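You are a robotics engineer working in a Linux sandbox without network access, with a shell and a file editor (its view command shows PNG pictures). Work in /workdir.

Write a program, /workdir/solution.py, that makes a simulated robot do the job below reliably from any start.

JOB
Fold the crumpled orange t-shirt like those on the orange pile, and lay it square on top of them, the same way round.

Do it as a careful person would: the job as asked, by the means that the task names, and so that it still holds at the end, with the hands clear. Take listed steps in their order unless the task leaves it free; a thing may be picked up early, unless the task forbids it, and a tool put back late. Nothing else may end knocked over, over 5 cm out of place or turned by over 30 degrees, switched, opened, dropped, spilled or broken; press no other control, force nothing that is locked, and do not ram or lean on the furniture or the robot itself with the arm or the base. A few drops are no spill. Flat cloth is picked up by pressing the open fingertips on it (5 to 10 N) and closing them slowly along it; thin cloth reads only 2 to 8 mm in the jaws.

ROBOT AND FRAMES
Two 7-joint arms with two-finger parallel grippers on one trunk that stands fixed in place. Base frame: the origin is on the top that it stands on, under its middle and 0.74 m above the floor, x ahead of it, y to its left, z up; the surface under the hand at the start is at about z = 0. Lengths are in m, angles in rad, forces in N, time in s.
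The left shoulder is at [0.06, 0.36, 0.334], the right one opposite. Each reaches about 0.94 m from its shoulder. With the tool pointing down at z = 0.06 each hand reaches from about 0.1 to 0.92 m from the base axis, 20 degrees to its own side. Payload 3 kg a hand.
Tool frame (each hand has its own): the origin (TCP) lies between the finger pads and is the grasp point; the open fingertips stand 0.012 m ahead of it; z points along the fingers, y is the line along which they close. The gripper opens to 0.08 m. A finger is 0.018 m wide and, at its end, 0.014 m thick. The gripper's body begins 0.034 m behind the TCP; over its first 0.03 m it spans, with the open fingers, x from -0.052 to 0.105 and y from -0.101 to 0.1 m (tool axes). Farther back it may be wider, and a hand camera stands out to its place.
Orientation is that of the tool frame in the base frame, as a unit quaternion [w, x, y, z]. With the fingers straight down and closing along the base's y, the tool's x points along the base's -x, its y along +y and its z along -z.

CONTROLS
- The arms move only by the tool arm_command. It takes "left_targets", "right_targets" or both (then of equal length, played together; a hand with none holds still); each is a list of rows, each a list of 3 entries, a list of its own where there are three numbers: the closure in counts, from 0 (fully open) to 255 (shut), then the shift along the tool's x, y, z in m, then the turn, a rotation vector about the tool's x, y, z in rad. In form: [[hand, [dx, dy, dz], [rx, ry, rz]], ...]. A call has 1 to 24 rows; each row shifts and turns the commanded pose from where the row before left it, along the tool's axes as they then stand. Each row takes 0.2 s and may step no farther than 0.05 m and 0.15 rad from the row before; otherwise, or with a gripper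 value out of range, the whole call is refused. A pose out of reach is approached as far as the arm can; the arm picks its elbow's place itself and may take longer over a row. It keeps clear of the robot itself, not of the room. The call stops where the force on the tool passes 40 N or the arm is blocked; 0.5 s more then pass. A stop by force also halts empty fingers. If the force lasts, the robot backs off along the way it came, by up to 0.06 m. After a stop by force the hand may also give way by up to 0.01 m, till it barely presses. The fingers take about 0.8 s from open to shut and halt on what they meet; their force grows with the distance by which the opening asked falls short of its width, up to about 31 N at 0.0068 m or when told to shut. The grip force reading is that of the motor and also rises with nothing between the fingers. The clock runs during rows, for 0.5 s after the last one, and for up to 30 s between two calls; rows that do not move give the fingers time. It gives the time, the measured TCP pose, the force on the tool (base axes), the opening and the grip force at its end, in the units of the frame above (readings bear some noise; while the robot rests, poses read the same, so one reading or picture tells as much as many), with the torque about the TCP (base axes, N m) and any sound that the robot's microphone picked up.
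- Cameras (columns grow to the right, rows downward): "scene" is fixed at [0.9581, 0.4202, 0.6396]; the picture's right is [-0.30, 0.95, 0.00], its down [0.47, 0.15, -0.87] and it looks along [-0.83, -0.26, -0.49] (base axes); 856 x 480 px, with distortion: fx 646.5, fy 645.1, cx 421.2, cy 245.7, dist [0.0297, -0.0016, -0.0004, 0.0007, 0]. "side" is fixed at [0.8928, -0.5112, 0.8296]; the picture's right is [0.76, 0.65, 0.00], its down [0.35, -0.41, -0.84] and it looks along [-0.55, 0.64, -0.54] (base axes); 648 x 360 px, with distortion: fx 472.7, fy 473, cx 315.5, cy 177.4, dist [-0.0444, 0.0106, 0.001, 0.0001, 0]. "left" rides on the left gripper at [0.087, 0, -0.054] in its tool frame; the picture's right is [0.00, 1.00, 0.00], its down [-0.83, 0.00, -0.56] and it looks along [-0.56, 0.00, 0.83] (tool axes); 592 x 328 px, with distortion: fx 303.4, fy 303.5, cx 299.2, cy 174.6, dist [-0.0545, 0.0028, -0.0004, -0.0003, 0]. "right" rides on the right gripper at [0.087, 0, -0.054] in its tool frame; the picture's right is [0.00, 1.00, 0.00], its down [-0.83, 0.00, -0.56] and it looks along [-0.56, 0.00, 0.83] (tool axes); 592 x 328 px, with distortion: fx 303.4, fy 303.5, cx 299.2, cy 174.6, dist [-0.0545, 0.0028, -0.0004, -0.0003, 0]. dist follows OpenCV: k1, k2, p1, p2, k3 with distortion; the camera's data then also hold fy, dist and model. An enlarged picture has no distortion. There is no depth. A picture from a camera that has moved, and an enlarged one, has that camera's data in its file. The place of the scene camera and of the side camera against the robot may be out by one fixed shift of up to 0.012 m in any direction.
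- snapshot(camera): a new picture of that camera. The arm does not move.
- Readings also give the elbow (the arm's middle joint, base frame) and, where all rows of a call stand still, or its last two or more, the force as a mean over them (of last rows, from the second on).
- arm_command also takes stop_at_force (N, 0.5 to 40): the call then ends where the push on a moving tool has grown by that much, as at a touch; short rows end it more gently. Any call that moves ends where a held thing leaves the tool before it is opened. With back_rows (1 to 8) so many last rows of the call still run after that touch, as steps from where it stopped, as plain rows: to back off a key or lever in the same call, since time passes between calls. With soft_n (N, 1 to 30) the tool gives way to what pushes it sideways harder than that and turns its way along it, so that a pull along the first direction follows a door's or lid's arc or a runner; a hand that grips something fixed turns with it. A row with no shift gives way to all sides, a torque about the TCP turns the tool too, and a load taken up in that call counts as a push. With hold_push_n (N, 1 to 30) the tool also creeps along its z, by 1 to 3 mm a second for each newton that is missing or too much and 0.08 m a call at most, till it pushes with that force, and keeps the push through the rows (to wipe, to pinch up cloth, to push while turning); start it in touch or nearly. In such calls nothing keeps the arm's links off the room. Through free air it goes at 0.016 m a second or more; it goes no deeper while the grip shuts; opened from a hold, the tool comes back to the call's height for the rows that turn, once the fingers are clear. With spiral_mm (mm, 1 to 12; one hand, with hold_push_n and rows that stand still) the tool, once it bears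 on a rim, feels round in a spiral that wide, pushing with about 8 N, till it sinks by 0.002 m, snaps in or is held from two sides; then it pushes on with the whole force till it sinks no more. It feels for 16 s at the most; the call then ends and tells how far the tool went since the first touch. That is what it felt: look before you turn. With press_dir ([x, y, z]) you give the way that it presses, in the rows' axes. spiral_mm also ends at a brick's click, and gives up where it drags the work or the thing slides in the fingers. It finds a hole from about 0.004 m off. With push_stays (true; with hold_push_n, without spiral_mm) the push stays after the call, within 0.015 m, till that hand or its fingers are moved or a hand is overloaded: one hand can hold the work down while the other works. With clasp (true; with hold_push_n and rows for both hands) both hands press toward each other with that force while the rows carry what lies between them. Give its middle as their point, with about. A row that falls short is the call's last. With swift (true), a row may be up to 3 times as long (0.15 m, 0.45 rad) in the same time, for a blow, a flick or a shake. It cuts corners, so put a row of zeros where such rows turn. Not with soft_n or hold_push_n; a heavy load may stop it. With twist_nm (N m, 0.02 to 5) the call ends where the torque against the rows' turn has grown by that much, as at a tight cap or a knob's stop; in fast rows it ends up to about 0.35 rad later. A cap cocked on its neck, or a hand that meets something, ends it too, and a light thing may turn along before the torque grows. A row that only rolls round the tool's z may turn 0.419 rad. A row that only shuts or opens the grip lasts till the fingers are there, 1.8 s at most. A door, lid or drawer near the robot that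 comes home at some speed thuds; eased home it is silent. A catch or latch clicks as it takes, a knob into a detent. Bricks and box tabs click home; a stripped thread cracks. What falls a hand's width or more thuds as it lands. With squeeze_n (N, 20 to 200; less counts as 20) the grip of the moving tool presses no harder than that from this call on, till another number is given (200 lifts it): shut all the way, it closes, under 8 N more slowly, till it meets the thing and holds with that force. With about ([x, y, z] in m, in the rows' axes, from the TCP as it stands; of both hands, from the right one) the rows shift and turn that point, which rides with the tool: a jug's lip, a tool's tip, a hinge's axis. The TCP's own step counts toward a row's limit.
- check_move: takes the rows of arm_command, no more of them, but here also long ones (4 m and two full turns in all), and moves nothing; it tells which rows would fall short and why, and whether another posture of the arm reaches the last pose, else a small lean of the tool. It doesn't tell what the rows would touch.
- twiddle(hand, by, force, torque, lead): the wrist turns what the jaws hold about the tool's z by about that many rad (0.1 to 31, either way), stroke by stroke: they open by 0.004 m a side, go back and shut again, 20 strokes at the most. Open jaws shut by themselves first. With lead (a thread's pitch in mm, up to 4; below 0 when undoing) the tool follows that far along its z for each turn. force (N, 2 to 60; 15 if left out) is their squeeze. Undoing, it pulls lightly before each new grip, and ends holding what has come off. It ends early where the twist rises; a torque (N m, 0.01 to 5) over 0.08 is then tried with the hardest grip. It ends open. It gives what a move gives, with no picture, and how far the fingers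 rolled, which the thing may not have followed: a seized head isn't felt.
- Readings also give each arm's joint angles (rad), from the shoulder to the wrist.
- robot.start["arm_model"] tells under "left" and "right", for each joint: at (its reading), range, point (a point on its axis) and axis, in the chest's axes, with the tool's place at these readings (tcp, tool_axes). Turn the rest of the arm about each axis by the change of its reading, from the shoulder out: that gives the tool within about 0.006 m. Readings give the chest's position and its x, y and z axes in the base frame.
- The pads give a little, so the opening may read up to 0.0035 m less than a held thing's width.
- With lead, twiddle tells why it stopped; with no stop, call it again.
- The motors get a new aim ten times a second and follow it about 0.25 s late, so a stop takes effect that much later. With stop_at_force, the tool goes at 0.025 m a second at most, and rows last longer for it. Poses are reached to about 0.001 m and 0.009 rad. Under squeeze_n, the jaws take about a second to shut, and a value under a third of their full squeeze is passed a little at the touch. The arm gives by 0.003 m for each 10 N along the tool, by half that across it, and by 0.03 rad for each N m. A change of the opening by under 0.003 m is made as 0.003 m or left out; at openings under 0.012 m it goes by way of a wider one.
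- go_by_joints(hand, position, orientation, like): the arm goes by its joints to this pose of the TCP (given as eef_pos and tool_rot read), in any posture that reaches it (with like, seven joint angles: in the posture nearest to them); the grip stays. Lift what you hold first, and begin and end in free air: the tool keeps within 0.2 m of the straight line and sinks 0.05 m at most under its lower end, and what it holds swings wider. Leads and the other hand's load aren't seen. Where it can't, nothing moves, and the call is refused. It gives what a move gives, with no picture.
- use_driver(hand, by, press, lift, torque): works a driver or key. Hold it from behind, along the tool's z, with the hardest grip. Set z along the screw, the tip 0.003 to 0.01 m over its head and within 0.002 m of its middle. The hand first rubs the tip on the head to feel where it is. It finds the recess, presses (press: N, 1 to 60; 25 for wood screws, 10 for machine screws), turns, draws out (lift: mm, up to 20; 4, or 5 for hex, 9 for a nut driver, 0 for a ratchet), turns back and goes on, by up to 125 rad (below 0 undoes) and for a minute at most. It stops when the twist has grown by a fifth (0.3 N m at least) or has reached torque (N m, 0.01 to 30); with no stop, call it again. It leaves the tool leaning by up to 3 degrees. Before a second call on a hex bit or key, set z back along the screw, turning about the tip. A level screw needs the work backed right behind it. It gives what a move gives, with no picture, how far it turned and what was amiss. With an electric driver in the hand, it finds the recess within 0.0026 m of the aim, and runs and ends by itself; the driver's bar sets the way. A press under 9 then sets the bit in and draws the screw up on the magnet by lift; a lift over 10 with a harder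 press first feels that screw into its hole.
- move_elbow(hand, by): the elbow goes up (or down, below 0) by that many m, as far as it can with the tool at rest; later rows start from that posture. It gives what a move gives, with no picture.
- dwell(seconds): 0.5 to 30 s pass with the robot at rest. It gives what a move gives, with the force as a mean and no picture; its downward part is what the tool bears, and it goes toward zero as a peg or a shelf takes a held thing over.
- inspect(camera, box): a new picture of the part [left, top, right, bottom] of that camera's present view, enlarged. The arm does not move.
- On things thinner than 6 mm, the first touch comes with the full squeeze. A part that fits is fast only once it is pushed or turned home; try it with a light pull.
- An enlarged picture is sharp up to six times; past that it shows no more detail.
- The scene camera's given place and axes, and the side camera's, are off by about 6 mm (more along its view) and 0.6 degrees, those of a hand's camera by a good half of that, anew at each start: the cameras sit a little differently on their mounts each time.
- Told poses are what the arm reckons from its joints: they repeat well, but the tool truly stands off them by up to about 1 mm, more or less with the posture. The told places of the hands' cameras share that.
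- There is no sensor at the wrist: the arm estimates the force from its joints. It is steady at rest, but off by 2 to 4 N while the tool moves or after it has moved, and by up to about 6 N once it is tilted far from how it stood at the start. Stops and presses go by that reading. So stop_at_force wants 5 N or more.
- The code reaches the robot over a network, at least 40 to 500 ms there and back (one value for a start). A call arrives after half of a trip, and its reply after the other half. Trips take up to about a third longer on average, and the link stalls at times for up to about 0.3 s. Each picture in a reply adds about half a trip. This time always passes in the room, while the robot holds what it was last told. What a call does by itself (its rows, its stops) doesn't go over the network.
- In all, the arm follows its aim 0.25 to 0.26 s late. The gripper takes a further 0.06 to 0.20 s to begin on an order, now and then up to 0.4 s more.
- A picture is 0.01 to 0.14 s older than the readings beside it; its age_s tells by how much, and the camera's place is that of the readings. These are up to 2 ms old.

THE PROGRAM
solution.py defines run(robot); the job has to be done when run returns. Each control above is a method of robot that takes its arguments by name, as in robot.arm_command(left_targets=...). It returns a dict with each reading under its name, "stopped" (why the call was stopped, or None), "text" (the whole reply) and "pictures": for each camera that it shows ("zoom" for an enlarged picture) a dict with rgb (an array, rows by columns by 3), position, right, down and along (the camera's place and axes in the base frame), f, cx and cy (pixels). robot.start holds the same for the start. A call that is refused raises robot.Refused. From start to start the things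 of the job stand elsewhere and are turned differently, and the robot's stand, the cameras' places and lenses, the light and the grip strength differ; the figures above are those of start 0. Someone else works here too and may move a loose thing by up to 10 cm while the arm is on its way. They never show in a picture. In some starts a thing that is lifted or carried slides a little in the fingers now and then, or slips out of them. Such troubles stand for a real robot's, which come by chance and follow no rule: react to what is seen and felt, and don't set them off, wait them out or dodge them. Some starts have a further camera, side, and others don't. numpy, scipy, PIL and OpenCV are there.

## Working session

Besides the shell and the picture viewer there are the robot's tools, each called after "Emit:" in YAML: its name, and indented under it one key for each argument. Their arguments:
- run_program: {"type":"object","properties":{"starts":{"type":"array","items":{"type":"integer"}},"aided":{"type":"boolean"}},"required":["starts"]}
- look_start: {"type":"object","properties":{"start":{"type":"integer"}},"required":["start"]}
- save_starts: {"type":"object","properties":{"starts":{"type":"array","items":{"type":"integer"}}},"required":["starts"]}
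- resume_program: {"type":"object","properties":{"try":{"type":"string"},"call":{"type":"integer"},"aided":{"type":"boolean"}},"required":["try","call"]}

Start 0 reads:
clock: 0.0
left_eef_pos: [0.4443, 0.4819, 0.3712]
left_tool_rot: [0.0, -0.001, 1.0, 0.0]
left_wrist_force: [0.0, 0.0, 0.0]
left_moment: [0.0, 0.0, 0.0]
left_width: 0.0801
left_gripper_force: 0.1
left_joint angles: [-0.284, -0.473, -0.019, 2.445, -0.01, 1.168, -0.297]
left_elbow: [-0.0081, 0.342, 0.653]
right_eef_pos: [0.5648, 0.0619, 0.3586]
right_tool_rot: [0.0, -0.001, 1.0, 0.0]
right_wrist_force: [0.0, 0.0, 0.0]
right_moment: [0.0, 0.0, 0.0]
right_width: 0.0801
right_gripper_force: 0.1
right_joint angles: [0.634, 0.326, 0.075, 1.562, -0.024, 1.253, 0.71]
right_elbow: [0.201, -0.2492, 0.607]
chest position: [0.0002, 0.0001, 0.334]
chest axes: [[1.0, 0.0004, 0.0], [-0.0004, 1.0, 0.0], [0.0, 0.0, 1.0]]
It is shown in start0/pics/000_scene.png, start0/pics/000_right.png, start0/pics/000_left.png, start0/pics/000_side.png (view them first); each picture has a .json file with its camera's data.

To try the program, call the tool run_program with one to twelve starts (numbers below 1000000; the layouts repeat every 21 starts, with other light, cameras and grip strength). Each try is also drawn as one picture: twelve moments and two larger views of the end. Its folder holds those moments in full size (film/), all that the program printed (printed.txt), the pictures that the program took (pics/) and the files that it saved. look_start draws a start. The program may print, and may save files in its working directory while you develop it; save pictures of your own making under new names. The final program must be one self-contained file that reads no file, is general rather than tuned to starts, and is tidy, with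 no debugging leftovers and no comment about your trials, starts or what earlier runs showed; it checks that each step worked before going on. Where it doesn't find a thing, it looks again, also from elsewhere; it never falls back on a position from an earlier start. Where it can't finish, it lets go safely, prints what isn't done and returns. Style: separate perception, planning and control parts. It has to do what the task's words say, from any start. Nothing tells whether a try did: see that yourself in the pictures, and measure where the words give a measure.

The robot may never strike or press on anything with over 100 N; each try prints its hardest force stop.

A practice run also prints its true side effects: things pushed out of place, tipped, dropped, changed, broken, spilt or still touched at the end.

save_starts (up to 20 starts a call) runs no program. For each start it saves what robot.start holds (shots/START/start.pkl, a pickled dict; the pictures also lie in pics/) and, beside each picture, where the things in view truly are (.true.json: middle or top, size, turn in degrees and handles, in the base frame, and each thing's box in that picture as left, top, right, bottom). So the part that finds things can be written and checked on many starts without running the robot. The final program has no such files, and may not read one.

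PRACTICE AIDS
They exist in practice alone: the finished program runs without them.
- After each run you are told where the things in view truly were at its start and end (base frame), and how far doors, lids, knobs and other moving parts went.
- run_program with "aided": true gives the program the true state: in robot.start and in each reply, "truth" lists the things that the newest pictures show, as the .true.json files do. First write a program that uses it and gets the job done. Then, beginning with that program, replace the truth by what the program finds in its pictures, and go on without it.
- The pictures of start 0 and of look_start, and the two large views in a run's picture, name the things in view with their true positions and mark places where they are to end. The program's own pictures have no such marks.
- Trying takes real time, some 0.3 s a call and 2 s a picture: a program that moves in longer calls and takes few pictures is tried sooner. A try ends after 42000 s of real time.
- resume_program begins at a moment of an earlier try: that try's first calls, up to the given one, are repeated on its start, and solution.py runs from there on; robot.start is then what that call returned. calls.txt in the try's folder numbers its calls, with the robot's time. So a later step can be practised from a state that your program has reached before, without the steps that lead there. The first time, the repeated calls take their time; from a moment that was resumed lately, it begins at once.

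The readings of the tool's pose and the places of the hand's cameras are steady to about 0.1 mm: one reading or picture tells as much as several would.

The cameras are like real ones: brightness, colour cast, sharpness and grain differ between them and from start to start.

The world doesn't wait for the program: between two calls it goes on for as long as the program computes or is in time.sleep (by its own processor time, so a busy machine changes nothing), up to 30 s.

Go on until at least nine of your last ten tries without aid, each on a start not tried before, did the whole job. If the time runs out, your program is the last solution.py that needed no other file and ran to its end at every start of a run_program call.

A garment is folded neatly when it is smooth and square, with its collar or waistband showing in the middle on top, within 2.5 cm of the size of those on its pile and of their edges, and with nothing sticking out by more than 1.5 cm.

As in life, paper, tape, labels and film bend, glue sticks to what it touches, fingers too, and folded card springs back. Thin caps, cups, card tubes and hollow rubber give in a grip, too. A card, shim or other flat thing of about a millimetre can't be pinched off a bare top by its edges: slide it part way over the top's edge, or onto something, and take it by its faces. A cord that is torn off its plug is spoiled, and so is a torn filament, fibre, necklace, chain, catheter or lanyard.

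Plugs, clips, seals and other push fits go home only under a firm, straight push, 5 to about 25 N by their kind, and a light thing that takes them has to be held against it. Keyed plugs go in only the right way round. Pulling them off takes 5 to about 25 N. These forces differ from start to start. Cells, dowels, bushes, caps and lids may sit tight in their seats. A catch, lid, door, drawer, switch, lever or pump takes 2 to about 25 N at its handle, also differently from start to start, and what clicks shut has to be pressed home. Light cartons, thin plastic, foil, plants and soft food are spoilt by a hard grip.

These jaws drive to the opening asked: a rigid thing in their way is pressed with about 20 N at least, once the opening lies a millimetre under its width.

```bash
cd /workdir; ls -laR . | head -60; nproc; free -g; python3 -c "import sys, numpy, scipy, cv2; print(sys.version, numpy.__version__, scipy.__version__, cv2.__version__)"; pip list 2>/dev/null | head -80
```

```text
.:
total 16
drwxr-xr-x  4 agent agent 4096 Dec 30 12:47 .
drwxr-xr-x 22 root  root  4096 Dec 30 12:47 ..
drwxr-xr-x  2 agent agent 4096 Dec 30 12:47 pics
drwxr-xr-x  3 agent agent 4096 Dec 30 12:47 start0

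./pics:
total 8
drwxr-xr-x 2 agent agent 4096 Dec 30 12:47 .
drwxr-xr-x 4 agent agent 4096 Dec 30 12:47 ..

./start0:
total 12
drwxr-xr-x 3 agent agent 4096 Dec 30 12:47 .
drwxr-xr-x 4 agent agent 4096 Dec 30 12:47 ..
drwxr-xr-x 2 agent agent 4096 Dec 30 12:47 pics

./start0/pics:
total 1256
drwxr-xr-x 2 agent agent   4096 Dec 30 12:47 .
drwxr-xr-x 3 agent agent   4096 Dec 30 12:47 ..
-rw-r--r-- 1 agent agent    274 Jan  1  1970 000_left.json
-rw-r--r-- 1 agent agent 211460 Jan  1  1970 000_left.png
-rw-r--r-- 1 agent agent    274 Jan  1  1970 000_right.json
-rw-r--r-- 1 agent agent 172553 Jan  1  1970 000_right.png
-rw-r--r-- 1 agent agent    276 Jan  1  1970 000_scene.json
-rw-r--r-- 1 agent agent 521205 Jan  1  1970 000_scene.png
-rw-r--r-- 1 agent agent    275 Jan  1  1970 000_side.json
-rw-r--r-- 1 agent agent 345851 Jan  1  1970 000_side.png
2
               total        used        free      shared  buff/cache   available
Mem:               3           0           3           0           0           3
Swap:              0           0           0
3.13.15 (main, Aug  5 2026, 12:25:43) [GCC 15.3.0] 2.3.5 1.16.1 4.12.0
```

View /workdir/start0/pics/000_scene.png

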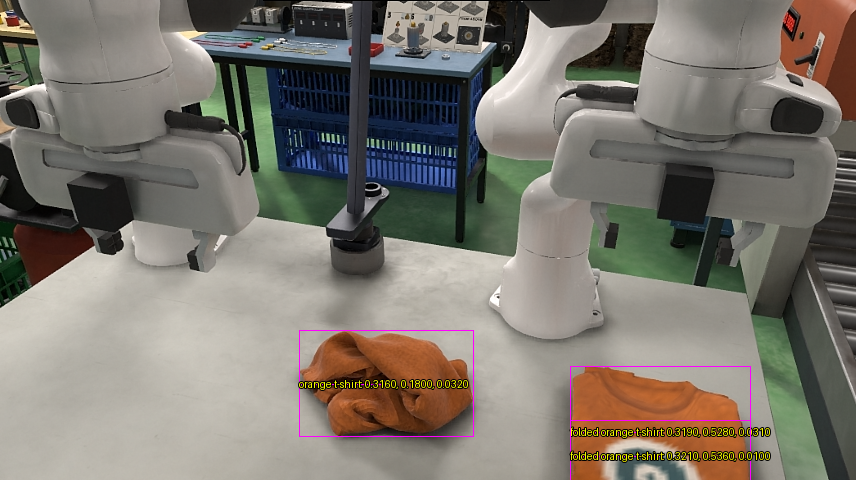

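View /workdir/start0/pics/000_right.png

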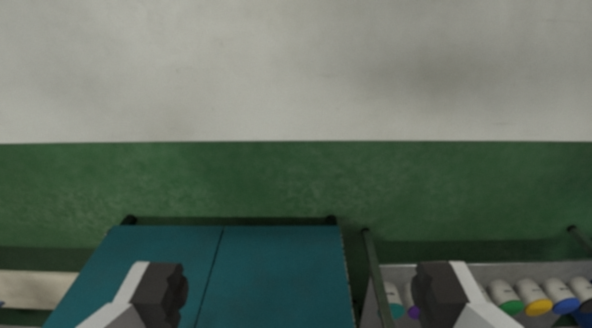

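View /workdir/start0/pics/000_left.png

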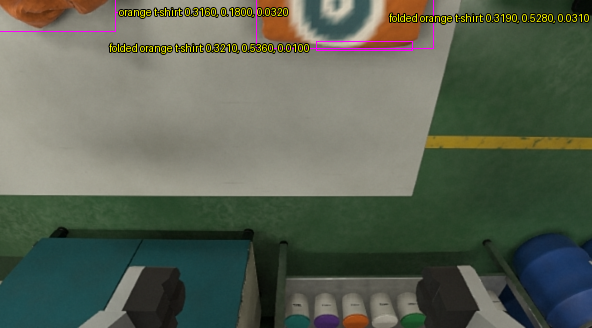

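View /workdir/start0/pics/000_side.png

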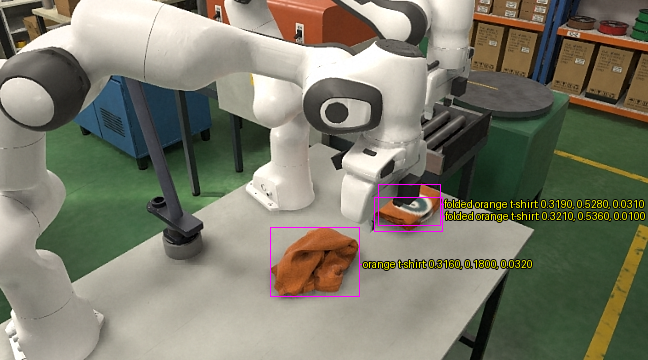

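Emit:
save_starts:
  starts: [0,1,2,3,4,5,6,7,8,9,10,11,12,13,14,15,16,17,18,19]

```text
shots/0: start.pkl, pics/000_scene.true.json, pics/000_right.true.json, pics/000_left.true.json, pics/000_side.true.json
shots/1: start.pkl, pics/000_scene.true.json, pics/000_right.true.json, pics/000_left.true.json, pics/000_side.true.json
shots/2: start.pkl, pics/000_scene.true.json, pics/000_right.true.json, pics/000_left.true.json, pics/000_side.true.json
shots/3: start.pkl, pics/000_scene.true.json, pics/000_right.true.json, pics/000_left.true.json, pics/000_side.true.json
shots/4: start.pkl, pics/000_scene.true.json, pics/000_right.true.json, pics/000_left.true.json, pics/000_side.true.json
shots/5: start.pkl, pics/000_scene.true.json, pics/000_right.true.json, pics/000_left.true.json, pics/000_side.true.json
shots/6: start.pkl, pics/000_scene.true.json, pics/000_right.true.json, pics/000_left.true.json, pics/000_side.true.json
shots/7: start.pkl, pics/000_scene.true.json, pics/000_right.true.json, pics/000_left.true.json, pics/000_side.true.json
shots/8: start.pkl, pics/000_scene.true.json, pics/000_right.true.json, pics/000_left.true.json, pics/000_side.true.json
shots/9: start.pkl, pics/000_scene.true.json, pics/000_right.true.json, pics/000_left.true.json, pics/000_side.true.json
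shots/10: start.pkl, pics/000_scene.true.json, pics/000_right.true.json, pics/000_left.true.json, pics/000_side.true.json
shots/11: start.pkl, pics/000_scene.true.json, pics/000_right.true.json, pics/000_left.true.json, pics/000_side.true.json
shots/12: start.pkl, pics/000_scene.true.json, pics/000_right.true.json, pics/000_left.true.json, pics/000_side.true.json
shots/13: start.pkl, pics/000_scene.true.json, pics/000_right.true.json, pics/000_left.true.json, pics/000_side.true.json
shots/14: start.pkl, pics/000_scene.true.json, pics/000_right.true.json, pics/000_left.true.json, pics/000_side.true.json
shots/15: start.pkl, pics/000_scene.true.json, pics/000_right.true.json, pics/000_left.true.json, pics/000_side.true.json
shots/16: start.pkl, pics/000_scene.true.json, pics/000_right.true.json, pics/000_left.true.json, pics/000_side.true.json
shots/17: start.pkl, pics/000_scene.true.json, pics/000_right.true.json, pics/000_left.true.json, pics/000_side.true.json
shots/18: start.pkl, pics/000_scene.true.json, pics/000_right.true.json, pics/000_left.true.json, pics/000_side.true.json
shots/19: start.pkl, pics/000_scene.true.json, pics/000_right.true.json, pics/000_left.true.json, pics/000_side.true.json
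```

```bash
cd /workdir; cat start0/pics/*.json; ls -R shots | head -40; python3 -m pip list 2>/dev/null | head; which gcc g++ cc clang; python3 -c "import numba" ; python3 -c "import matplotlib"; python3 -c "import torch"; python3 -c "import skimage"; python3 -c "import mujoco"
```

```text
{"position": [0.3582, 0.4826, 0.4236], "right": [-0.003, 1.0, -0.0009], "down": [0.8266, 0.003, 0.5628], "along": [0.5628, 0.0009, -0.8266], "f": 303.4, "cx": 299.2, "cy": 174.6, "fy": 303.5, "dist": [-0.0545, 0.0028, -0.0004, -0.0003, 0], "model": "radial", "age_s": 0.036}{"position": [0.4794, 0.0619, 0.4118], "right": [-0.0029, 1.0, -0.001], "down": [0.8263, 0.003, 0.5632], "along": [0.5632, 0.0008, -0.8263], "f": 303.4, "cx": 299.2, "cy": 174.6, "fy": 303.5, "dist": [-0.0545, 0.0028, -0.0004, -0.0003, 0], "model": "radial", "age_s": 0.039}{"position": [0.9581, 0.4202, 0.6396], "right": [-0.3046, 0.9525, 0.0], "down": [0.4708, 0.1506, -0.8693], "along": [-0.828, -0.2648, -0.4943], "f": 646.5, "cx": 421.2, "cy": 245.7, "fy": 645.1, "dist": [0.0297, -0.0016, -0.0004, 0.0007, 0], "model": "radial", "age_s": 0.035}{"position": [0.8928, -0.5112, 0.8296], "right": [0.7622, 0.6474, 0.0], "down": [0.3486, -0.4104, -0.8426], "along": [-0.5455, 0.6423, -0.5385], "f": 472.7, "cx": 315.5, "cy": 177.4, "fy": 473.0, "dist": [-0.0444, 0.0106, 0.001, 0.0001, 0], "model": "radial", "age_s": 0.035}shots:
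0
1
10
11
12
13
14
15
16
17
18
19
2
3
4
5
6
7
8
9

shots/0:
pics
start.pkl

shots/0/pics:
000_left.json
000_left.png
000_left.true.json
000_right.json
000_right.png
000_right.true.json
000_scene.json
000_scene.png
000_scene.true.json
000_side.json
000_side.png
000_side.true.json
which: no gcc in (/usr/local/sbin:/usr/local/bin:/usr/sbin:/usr/bin:/sbin:/bin)
which: no g++ in (/usr/local/sbin:/usr/local/bin:/usr/sbin:/usr/bin:/sbin:/bin)
which: no cc in (/usr/local/sbin:/usr/local/bin:/usr/sbin:/usr/bin:/sbin:/bin)
which: no clang in (/usr/local/sbin:/usr/local/bin:/usr/sbin:/usr/bin:/sbin:/bin)
Traceback (most recent call last):
  File "<string>", line 1, in <module>
    import numba
ModuleNotFoundError: No module named 'numba'
Traceback (most recent call last):
  File "<string>", line 1, in <module>
    import matplotlib
ModuleNotFoundError: No module named 'matplotlib'
Traceback (most recent call last):
  File "<string>", line 1, in <module>
    import torch
ModuleNotFoundError: No module named 'torch'
Traceback (most recent call last):
  File "<string>", line 1, in <module>
    import skimage
ModuleNotFoundError: No module named 'skimage'
```

Emit:
save_starts:
  starts: [20,21,22,23]

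```text
shots/20: start.pkl, pics/000_scene.true.json, pics/000_right.true.json, pics/000_left.true.json, pics/000_side.true.json
shots/21: start.pkl, pics/000_scene.true.json, pics/000_right.true.json, pics/000_left.true.json, pics/000_side.true.json
shots/22: start.pkl, pics/000_scene.true.json, pics/000_right.true.json, pics/000_left.true.json, pics/000_side.true.json
shots/23: start.pkl, pics/000_scene.true.json, pics/000_right.true.json, pics/000_left.true.json, pics/000_side.true.json
```

```bash
cd /workdir; python3 -c "import mujoco; print(mujoco.__version__)"; python3 - <<'E'
import pickle, json, sys, pkgutil
print([m.name for m in pkgutil.iter_modules() if 'site-packages' in str(m.module_finder)])
d=pickle.load(open('shots/0/start.pkl','rb'))
for k,v in d.items():
    if k=='pictures':
        for c,p in v.items(): print(c,{a:(b.shape if hasattr(b,'shape') and a=='rgb' else b) for a,b in p.items()})
    else: print(k,v)
E
cat shots/0/pics/000_scene.true.json
```

```text
3.10.0
['OpenGL', 'PIL', 'absl', 'etils', 'fsspec', 'glfw', 'importlib_resources', 'mujoco', 'numpy', 'scipy', 'typing_extensions', 'zipp']
stopped None
text clock: 0.0
left_eef_pos: [0.4443, 0.4819, 0.3712]
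left_tool_rot: [0.0, -0.001, 1.0, 0.0]
left_wrist_force: [0.0, 0.0, 0.0]
left_moment: [0.0, 0.0, 0.0]
left_width: 0.0801
left_gripper_force: 0.1
left_joint angles: [-0.284, -0.473, -0.019, 2.445, -0.01, 1.168, -0.297]
left_elbow: [-0.0081, 0.342, 0.653]
right_eef_pos: [0.5648, 0.0619, 0.3586]
right_tool_rot: [0.0, -0.001, 1.0, 0.0]
right_wrist_force: [0.0, 0.0, 0.0]
right_moment: [0.0, 0.0, 0.0]
right_width: 0.0801
right_gripper_force: 0.1
right_joint angles: [0.634, 0.326, 0.075, 1.562, -0.024, 1.253, 0.71]
right_elbow: [0.201, -0.2492, 0.607]
chest position: [0.0002, 0.0001, 0.334]
chest axes: [[1.0, 0.0004, 0.0], [-0.0004, 1.0, 0.0], [0.0, 0.0, 1.0]]
clock 0.0
left_eef_pos [0.4443, 0.4819, 0.3712]
left_tool_rot [0.0, -0.001, 1.0, 0.0]
left_wrist_force [0.0, 0.0, 0.0]
left_moment [0.0, 0.0, 0.0]
left_width 0.0801
left_gripper_force 0.1
left_joint angles [-0.284, -0.473, -0.019, 2.445, -0.01, 1.168, -0.297]
left_elbow [-0.0081, 0.342, 0.653]
right_eef_pos [0.5648, 0.0619, 0.3586]
right_tool_rot [0.0, -0.001, 1.0, 0.0]
right_wrist_force [0.0, 0.0, 0.0]
right_moment [0.0, 0.0, 0.0]
right_width 0.0801
right_gripper_force 0.1
right_joint angles [0.634, 0.326, 0.075, 1.562, -0.024, 1.253, 0.71]
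right_elbow [0.201, -0.2492, 0.607]
chest position [0.0002, 0.0001, 0.334]
chest axes [[1.0, 0.0004, 0.0], [-0.0004, 1.0, 0.0], [0.0, 0.0, 1.0]]
scene {'position': array([0.9581, 0.4202, 0.6396]), 'right': array([-0.3046,  0.9525,  0.    ]), 'down': array([ 0.4708,  0.1506, -0.8693]), 'along': array([-0.828 , -0.2648, -0.4943]), 'f': 646.5, 'cx': 421.2, 'cy': 245.7, 'fy': 645.1, 'dist': array([ 0.0297, -0.0016, -0.0004,  0.0007,  0.    ]), 'model': 'radial', 'age_s': 0.035, 'rgb': (480, 856, 3)}
right {'position': array([0.4794, 0.0619, 0.4118]), 'right': array([-0.0029,  1.    , -0.001 ]), 'down': array([0.8263, 0.003 , 0.5632]), 'along': array([ 5.632e-01,  8.000e-04, -8.263e-01]), 'f': 303.4, 'cx': 299.2, 'cy': 174.6, 'fy': 303.5, 'dist': array([-0.0545,  0.0028, -0.0004, -0.0003,  0.    ]), 'model': 'radial', 'age_s': 0.039, 'rgb': (328, 592, 3)}
left {'position': array([0.3582, 0.4826, 0.4236]), 'right': array([-3.e-03,  1.e+00, -9.e-04]), 'down': array([0.8266, 0.003 , 0.5628]), 'along': array([ 0.5628,  0.0009, -0.8266]), 'f': 303.4, 'cx': 299.2, 'cy': 174.6, 'fy': 303.5, 'dist': array([-0.0545,  0.0028, -0.0004, -0.0003,  0.    ]), 'model': 'radial', 'age_s': 0.036, 'rgb': (328, 592, 3)}
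side {'position': array([ 0.8928, -0.5112,  0.8296]), 'right': array([0.7622, 0.6474, 0.    ]), 'down': array([ 0.3486, -0.4104, -0.8426]), 'along': array([-0.5455,  0.6423, -0.5385]), 'f': 472.7, 'cx': 315.5, 'cy': 177.4, 'fy': 473.0, 'dist': array([-0.0444,  0.0106,  0.001 ,  0.0001,  0.    ]), 'model': 'radial', 'age_s': 0.035, 'rgb': (360, 648, 3)}
arm_model {'left': {'at': [-0.28414, -0.47211, -0.02007, 2.4459, -0.00995, 1.16797, -0.29706], 'range': [[-2.86234, 2.86234], [-1.72788, 1.72788], [-2.86234, 2.86234], [0.10472, 3.03687], [-2.86234, 2.86234], [-0.57596, 3.12414], [-3.64774, 2.07694]], 'point': [[0.06, 0.36, 0.0], [0.06, 0.36, 0.0], [-0.078, 0.3197, 0.2815], [-0.0079, 0.3419, 0.319], [0.3605, 0.4559, 0.2443], [0.3605, 0.4559, 0.2443], [0.4446, 0.4817, 0.1373]], 'axis': [[0.0, 0.0, -1.0], [-0.2803, 0.9599, 0.0], [0.4366, 0.1275, -0.8906], [-0.2973, 0.9547, -0.0091], [-0.8793, -0.2701, 0.3922], [-0.2936, 0.9559, 0.0001], [0.0001, -0.0001, 1.0]], 'slides': [False, False, False, False, False, False, False], 'tcp': [0.4445, 0.4817, 0.0373], 'tool_axes': [[-1.0, -0.0009, 0.0001], [-0.0009, 1.0, 0.0001], [-0.0001, 0.0001, -1.0]]}, 'right': {'at': [0.63286, 0.3262, 0.07418, 1.56277, -0.02496, 1.25315, 0.70983], 'range': [[-2.86234, 2.86234], [-1.72788, 1.72788], [-2.86234, 2.86234], [0.10472, 3.03687], [-2.86234, 2.86234], [-0.57596, 3.12414], [-3.64774, 2.07694]], 'point': [[0.06, -0.36, 0.0], [0.06, -0.36, 0.0], [0.1416, -0.3001, 0.2994], [0.2009, -0.2491, 0.273], [0.4981, 0.0042, 0.2316], [0.4981, 0.0042, 0.2316], [0.5649, 0.0617, 0.1246]], 'axis': [[0.0, 0.0, 1.0], [-0.5914, 0.8064, 0.0], [0.2583, 0.1895, 0.9473], [-0.6465, 0.7626, 0.0238], [0.7199, 0.62, -0.312], [-0.6526, 0.7577, 0.0], [0.0002, 0.0003, -1.0]], 'slides': [False, False, False, False, False, False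, False], 'tcp': [0.5649, 0.0617, 0.0246], 'tool_axes': [[-1.0, -0.0011, -0.0002], [-0.0011, 1.0, 0.0003], [0.0002, 0.0003, -1.0]]}}
{"time_s": 0.0, "things": [{"name": "orange t-shirt", "centre": [0.316, 0.18, 0.032], "corners": [[0.242, 0.271, 0.014], [0.29, 0.049, 0.006], [0.408, 0.134, 0.002], [0.383, 0.262, 0.033]], "top_z": 0.086, "own_corners": [[0.282, 0.232, 0.002], [0.313, 0.163, 0.001], [0.282, 0.073, 0.007], [0.243, 0.159, 0.013]], "lies_open": 0.19, "neck": [0.279, 0.064, 0.004], "box": [299, 330, 473, 436]}, {"name": "folded orange t-shirt", "centre": [0.319, 0.528, 0.031], "size": [0.215, 0.244, 0.021], "yaw": 91.0, "tilt": 0, "foot_top_z": [0.021, 0.041], "box": [570, 366, 750, 493]}, {"name": "folded orange t-shirt", "centre": [0.321, 0.536, 0.01], "size": [0.215, 0.244, 0.021], "yaw": 89.0, "tilt": 0, "foot_top_z": [-0.002, 0.022], "box": [570, 420, 750, 493]}]}
```

```bash
cd /workdir; python3 - <<'E'
import pickle, json, numpy as np, cv2, glob
ims=[]
for s in range(24):
    d=pickle.load(open(f'shots/{s}/start.pkl','rb'))
    things={}
    for f in glob.glob(f'shots/{s}/pics/*.true.json'):
        for t in json.load(open(f))['things']:
            things[(t['name'],tuple(t['centre']))]=t
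    print(s, list(d['pictures']), d['left_eef_pos'], d['right_eef_pos'], d['chest position'], d['pictures']['scene']['position'], [p['rgb'].shape[:2] for p in d['pictures'].values()], d['pictures']['left']['f'], np.round(d['arm_model']['left']['point'][0],3))
    for t in things.values():
        print('    ',t['name'],t['centre'],t.get('size'),t.get('yaw'),t.get('top_z'),t.get('lies_open'),t.get('foot_top_z'))
    im=cv2.resize(d['pictures']['scene']['rgb'][:,:,::-1],(480,270),interpolation=cv2.INTER_AREA).copy()
    cv2.putText(im,str(s),(5,25),0,1,(0,255,255),2)
    ims.append(im)
for k in range(2):
    cv2.imwrite(f'pics/sheet{k}.png',np.vstack([np.hstack(ims[k*12+r*3:k*12+r*3+3]) for r in range(4)]))
E
```

```text
0 ['scene', 'right', 'left', 'side'] [0.4443, 0.4819, 0.3712] [0.5648, 0.0619, 0.3586] [0.0002, 0.0001, 0.334] [0.9581 0.4202 0.6396] [(480, 856), (328, 592), (328, 592), (360, 648)] 303.4 [0.06 0.36 0.  ]
     orange t-shirt [0.316, 0.18, 0.032] None None 0.086 0.19 None
     folded orange t-shirt [0.319, 0.528, 0.031] [0.215, 0.244, 0.021] 91.0 None None [0.021, 0.041]
     folded orange t-shirt [0.321, 0.536, 0.01] [0.215, 0.244, 0.021] 89.0 None None [-0.002, 0.022]
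1 ['scene', 'right', 'left', 'side'] [0.5333, 0.4019, 0.3634] [0.5788, -0.1158, 0.3295] [0.0002, 0.0001, 0.3341] [0.8336 0.232  0.8372] [(480, 856), (328, 592), (328, 592), (360, 648)] 303.4 [0.06 0.36 0.  ]
     orange t-shirt [0.399, 0.113, 0.032] None None 0.086 0.19 None
     folded orange t-shirt [0.369, 0.478, 0.031] [0.215, 0.244, 0.021] 91.0 None None [0.021, 0.041]
     folded orange t-shirt [0.371, 0.486, 0.01] [0.215, 0.244, 0.021] 89.0 None None [-0.002, 0.022]
2 ['scene', 'right', 'left', 'side'] [0.3685, 0.4618, 0.2921] [0.6227, 0.0452, 0.2757] [0.0002, 0.0002, 0.3339] [0.8872 0.5972 0.6604] [(480, 856), (328, 592), (328, 592), (360, 648)] 303.4 [0.06 0.36 0.  ]
     orange t-shirt [0.361, 0.187, 0.032] None None 0.086 0.19 None
     folded orange t-shirt [0.369, 0.578, 0.031] [0.215, 0.244, 0.021] 91.0 None None [0.021, 0.041]
     folded orange t-shirt [0.371, 0.586, 0.01] [0.215, 0.244, 0.021] 89.0 None None [-0.002, 0.022]
3 ['scene', 'right', 'left', 'side'] [0.5841, 0.1864, 0.358] [0.6045, -0.3263, 0.3529] [-0.0, 0.0001, 0.334] [ 0.8993 -0.1519  0.8124] [(480, 856), (328, 592), (328, 592), (360, 648)] 303.4 [0.06 0.36 0.  ]
     orange t-shirt [0.347, -0.057, 0.032] None None 0.086 0.19 None
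     folded orange t-shirt [0.369, 0.378, 0.031] [0.215, 0.244, 0.021] 91.0 None None [0.021, 0.041]
4 ['scene', 'right', 'left', 'side'] [0.656, 0.1191, 0.2669] [0.4711, -0.3148, 0.2774] [0.0001, -0.0001, 0.334] [ 0.987  -0.3545  0.6406] [(480, 856), (328, 592), (328, 592), (360, 648)] 303.4 [0.06 0.36 0.  ]
     orange t-shirt [0.304, -0.042, 0.032] None None 0.086 0.19 None
5 ['scene', 'right', 'left', 'side'] [0.5089, 0.4382, 0.2913] [0.5732, -0.0346, 0.3491] [-0.0001, -0.0, 0.3342] [0.926  0.1292 0.7322] [(480, 856), (328, 592), (328, 592), (360, 648)] 303.4 [0.06 0.36 0.  ]
     orange t-shirt [0.305, 0.063, 0.032] None None 0.086 0.19 None
     folded orange t-shirt [0.319, 0.478, 0.031] [0.215, 0.244, 0.021] 91.0 None None [0.021, 0.041]
     folded orange t-shirt [0.321, 0.486, 0.01] [0.215, 0.244, 0.021] 89.0 None None [-0.002, 0.022]
6 ['scene', 'right', 'left', 'side'] [0.6153, 0.3102, 0.301] [0.5284, -0.2865, 0.356] [0.0002, 0.0, 0.334] [1.0738 0.1172 0.6252] [(480, 856), (328, 592), (328, 592), (360, 648)] 303.4 [0.06 0.36 0.  ]
     orange t-shirt [0.329, -0.033, 0.032] None None 0.086 0.19 None
     folded orange t-shirt [0.369, 0.378, 0.031] [0.215, 0.244, 0.021] 91.0 None None [0.021, 0.041]
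     folded orange t-shirt [0.371, 0.386, 0.01] [0.215, 0.244, 0.021] 89.0 None None [-0.002, 0.022]
7 ['scene', 'right', 'left', 'side'] [0.4916, 0.4576, 0.3244] [0.5568, -0.0591, 0.3123] [0.0, 0.0001, 0.3339] [0.8063 0.2646 0.8357] [(480, 856), (328, 592), (328, 592), (360, 648)] 303.4 [0.06 0.36 0.  ]
     orange t-shirt [0.393, 0.106, 0.032] None None 0.086 0.19 None
     folded orange t-shirt [0.369, 0.478, 0.031] [0.215, 0.244, 0.021] 91.0 None None [0.021, 0.041]
     folded orange t-shirt [0.371, 0.486, 0.01] [0.215, 0.244, 0.021] 89.0 None None [-0.002, 0.022]
8 ['scene', 'right', 'left', 'side'] [0.5465, 0.3833, 0.2959] [0.5944, -0.0814, 0.2778] [0.0001, 0.0001, 0.3341] [ 0.3657 -0.5111  0.619 ] [(480, 856), (328, 592), (328, 592), (360, 648)] 303.4 [0.06 0.36 0.  ]
     orange t-shirt [0.298, 0.077, 0.032] None None 0.086 0.19 None
     folded orange t-shirt [0.369, 0.478, 0.031] [0.215, 0.244, 0.021] 91.0 None None [0.021, 0.041]
     folded orange t-shirt [0.371, 0.486, 0.01] [0.215, 0.244, 0.021] 89.0 None None [-0.002, 0.022]
9 ['scene', 'right', 'left', 'side'] [0.516, 0.2321, 0.3221] [0.5451, -0.2736, 0.2926] [-0.0, -0.0001, 0.3339] [ 0.902  -0.3684  0.5956] [(480, 856), (328, 592), (328, 592), (360, 648)] 303.4 [0.06 0.36 0.  ]
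     orange t-shirt [0.315, -0.044, 0.032] None None 0.086 0.19 None
     folded orange t-shirt [0.369, 0.378, 0.031] [0.215, 0.244, 0.021] 91.0 None None [0.021, 0.041]
     folded orange t-shirt [0.371, 0.386, 0.01] [0.215, 0.244, 0.021] 89.0 None None [-0.002, 0.022]
10 ['scene', 'right', 'left', 'side'] [0.5447, 0.2293, 0.3023] [0.4689, -0.272, 0.3173] [-0.0001, -0.0001, 0.3339] [0.9113 0.0172 0.7123] [(480, 856), (328, 592), (328, 592), (360, 648)] 303.4 [0.06 0.36 0.  ]
     orange t-shirt [0.301, 0.055, 0.032] None None 0.086 0.19 None
     folded orange t-shirt [0.319, 0.378, 0.031] [0.215, 0.244, 0.021] 91.0 None None [0.021, 0.041]
     folded orange t-shirt [0.321, 0.386, 0.01] [0.215, 0.244, 0.021] 89.0 None None [-0.002, 0.022]
11 ['scene', 'right', 'left', 'side'] [0.5403, 0.1467, 0.2671] [0.4566, -0.3111, 0.2824] [-0.0, 0.0001, 0.3339] [ 0.8649 -0.0294  0.726 ] [(480, 856), (328, 592), (328, 592), (360, 648)] 303.4 [0.06 0.36 0.  ]
     orange t-shirt [0.315, -0.112, 0.032] None None 0.086 0.19 None
     folded orange t-shirt [0.319, 0.328, 0.031] [0.215, 0.244, 0.021] 91.0 None None [0.021, 0.041]
     folded orange t-shirt [0.321, 0.336, 0.01] [0.215, 0.244, 0.021] 89.0 None None [-0.002, 0.022]
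12 ['scene', 'right', 'left', 'side'] [0.4474, 0.2698, 0.365] [0.6497, -0.2438, 0.3708] [-0.0, -0.0001, 0.3341] [0.1883 0.5856 0.8037] [(480, 856), (328, 592), (328, 592), (360, 648)] 303.4 [0.06 0.36 0.  ]
     orange t-shirt [0.402, -0.006, 0.032] None None 0.086 0.19 None
     folded orange t-shirt [0.369, 0.428, 0.031] [0.215, 0.244, 0.021] 91.0 None None [0.021, 0.041]
     folded orange t-shirt [0.371, 0.436, 0.01] [0.215, 0.244, 0.021] 89.0 None None [-0.002, 0.022]
13 ['scene', 'right', 'left', 'side'] [0.4321, 0.514, 0.3364] [0.5288, 0.1038, 0.3718] [-0.0001, 0.0, 0.3342] [0.1877 0.7367 0.8062] [(480, 856), (328, 592), (328, 592), (360, 648)] 303.4 [0.06 0.36 0.  ]
     orange t-shirt [0.366, 0.217, 0.032] None None 0.086 0.19 None
     folded orange t-shirt [0.369, 0.578, 0.031] [0.215, 0.244, 0.021] 91.0 None None [0.021, 0.041]
     folded orange t-shirt [0.371, 0.586, 0.01] [0.215, 0.244, 0.021] 89.0 None None [-0.002, 0.022]
14 ['scene', 'right', 'left', 'side'] [0.5153, 0.397, 0.3512] [0.5557, -0.0667, 0.3357] [-0.0, 0.0, 0.334] [0.9071 0.4817 0.6258] [(480, 856), (328, 592), (328, 592), (360, 648)] 303.4 [0.06 0.36 0.  ]
     orange t-shirt [0.354, 0.078, 0.032] None None 0.086 0.19 None
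     folded orange t-shirt [0.369, 0.478, 0.031] [0.215, 0.244, 0.021] 91.0 None None [0.021, 0.041]
     folded orange t-shirt [0.371, 0.486, 0.01] [0.215, 0.244, 0.021] 89.0 None None [-0.002, 0.022]
15 ['scene', 'right', 'left', 'side'] [0.5272, 0.2374, 0.3108] [0.6389, -0.2329, 0.3122] [0.0001, 0.0, 0.3338] [ 0.4248 -0.6835  0.6321] [(480, 856), (328, 592), (328, 592), (360, 648)] 303.4 [0.06 0.36 0.  ]
     orange t-shirt [0.372, 0.026, 0.032] None None 0.086 0.19 None
     folded orange t-shirt [0.369, 0.378, 0.031] [0.215, 0.244, 0.021] 91.0 None None [0.021, 0.041]
     folded orange t-shirt [0.371, 0.386, 0.01] [0.215, 0.244, 0.021] 89.0 None None [-0.002, 0.022]
16 ['scene', 'right', 'left', 'side'] [0.5897, 0.1641, 0.2656] [0.5669, -0.2366, 0.3097] [-0.0, -0.0001, 0.334] [ 0.9358 -0.0296  0.6742] [(480, 856), (328, 592), (328, 592), (360, 648)] 303.4 [0.06 0.36 0.  ]
     orange t-shirt [0.332, 0.015, 0.032] None None 0.086 0.19 None
     folded orange t-shirt [0.369, 0.378, 0.031] [0.215, 0.244, 0.021] 91.0 None None [0.021, 0.041]
     folded orange t-shirt [0.371, 0.386, 0.01] [0.215, 0.244, 0.021] 89.0 None None [-0.002, 0.022]
17 ['scene', 'right', 'left', 'side'] [0.5954, 0.2479, 0.267] [0.6049, -0.2388, 0.2943] [-0.0001, 0.0002, 0.334] [0.8742 0.2302 0.7605] [(480, 856), (328, 592), (328, 592), (360, 648)] 303.4 [0.06 0.36 0.  ]
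     orange t-shirt [0.295, 0.027, 0.032] None None 0.086 0.19 None
     folded orange t-shirt [0.369, 0.378, 0.031] [0.215, 0.244, 0.021] 91.0 None None [0.021, 0.041]
     folded orange t-shirt [0.371, 0.386, 0.01] [0.215, 0.244, 0.021] 89.0 None None [-0.002, 0.022]
18 ['scene', 'right', 'left', 'side'] [0.6068, 0.2228, 0.3381] [0.5126, -0.2913, 0.2838] [0.0, -0.0, 0.334] [ 0.2302 -0.6561  0.7288] [(480, 856), (328, 592), (328, 592), (360, 648)] 303.4 [0.06 0.36 0.  ]
     orange t-shirt [0.334, 0.013, 0.032] None None 0.086 0.19 None
     folded orange t-shirt [0.369, 0.378, 0.031] [0.215, 0.244, 0.021] 91.0 None None [0.021, 0.041]
     folded orange t-shirt [0.371, 0.386, 0.01] [0.215, 0.244, 0.021] 89.0 None None [-0.002, 0.022]
19 ['scene', 'right', 'left', 'side'] [0.5256, 0.1927, 0.2663] [0.5257, -0.1992, 0.2791] [-0.0002, -0.0001, 0.3338] [0.7828 0.1345 0.7491] [(480, 856), (328, 592), (328, 592), (360, 648)] 303.4 [0.06 0.36 0.  ]
     orange t-shirt [0.278, 0.015, 0.032] None None 0.086 0.19 None
     folded orange t-shirt [0.369, 0.378, 0.031] [0.215, 0.244, 0.021] 91.0 None None [0.021, 0.041]
     folded orange t-shirt [0.371, 0.386, 0.01] [0.215, 0.244, 0.021] 89.0 None None [-0.002, 0.022]
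20 ['scene', 'right', 'left', 'side'] [0.4679, 0.4818, 0.335] [0.5557, 0.0739, 0.3225] [-0.0001, -0.0, 0.3341] [0.9553 0.2741 0.6652] [(480, 856), (328, 592), (328, 592), (360, 648)] 303.4 [0.06 0.36 0.  ]
     orange t-shirt [0.258, 0.169, 0.032] None None 0.086 0.19 None
     folded orange t-shirt [0.269, 0.528, 0.031] [0.215, 0.244, 0.021] 91.0 None None [0.021, 0.041]
     folded orange t-shirt [0.271, 0.536, 0.01] [0.215, 0.244, 0.021] 89.0 None None [-0.002, 0.022]
21 ['scene', 'right', 'left', 'side'] [0.4561, 0.4934, 0.3178] [0.6636, -0.0181, 0.3147] [-0.0002, 0.0001, 0.334] [0.9441 0.4957 0.7582] [(480, 856), (328, 592), (328, 592), (360, 648)] 303.4 [0.06 0.36 0.  ]
     orange t-shirt [0.316, 0.18, 0.032] None None 0.086 0.19 None
     folded orange t-shirt [0.319, 0.528, 0.031] [0.215, 0.244, 0.021] 91.0 None None [0.021, 0.041]
     folded orange t-shirt [0.321, 0.536, 0.01] [0.215, 0.244, 0.021] 89.0 None None [-0.002, 0.022]
22 ['scene', 'right', 'left', 'side'] [0.541, 0.398, 0.2674] [0.6536, -0.1152, 0.3008] [-0.0001, -0.0, 0.334] [1.0607 0.1381 0.6602] [(480, 856), (328, 592), (328, 592), (360, 648)] 303.4 [0.06 0.36 0.  ]
     orange t-shirt [0.399, 0.113, 0.032] None None 0.086 0.19 None
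     folded orange t-shirt [0.369, 0.478, 0.031] [0.215, 0.244, 0.021] 91.0 None None [0.021, 0.041]
     folded orange t-shirt [0.371, 0.486, 0.01] [0.215, 0.244, 0.021] 89.0 None None [-0.002, 0.022]
23 ['scene', 'right', 'left', 'side'] [0.466, 0.4836, 0.3374] [0.4817, 0.0579, 0.3674] [0.0001, -0.0001, 0.3341] [0.8483 0.5709 0.6304] [(480, 856), (328, 592), (328, 592), (360, 648)] 303.4 [0.06 0.36 0.  ]
     orange t-shirt [0.361, 0.187, 0.032] None None 0.086 0.19 None
     folded orange t-shirt [0.369, 0.578, 0.031] [0.215, 0.244, 0.021] 91.0 None None [0.021, 0.041]
     folded orange t-shirt [0.371, 0.586, 0.01] [0.215, 0.244, 0.021] 89.0 None None [-0.002, 0.022]
```

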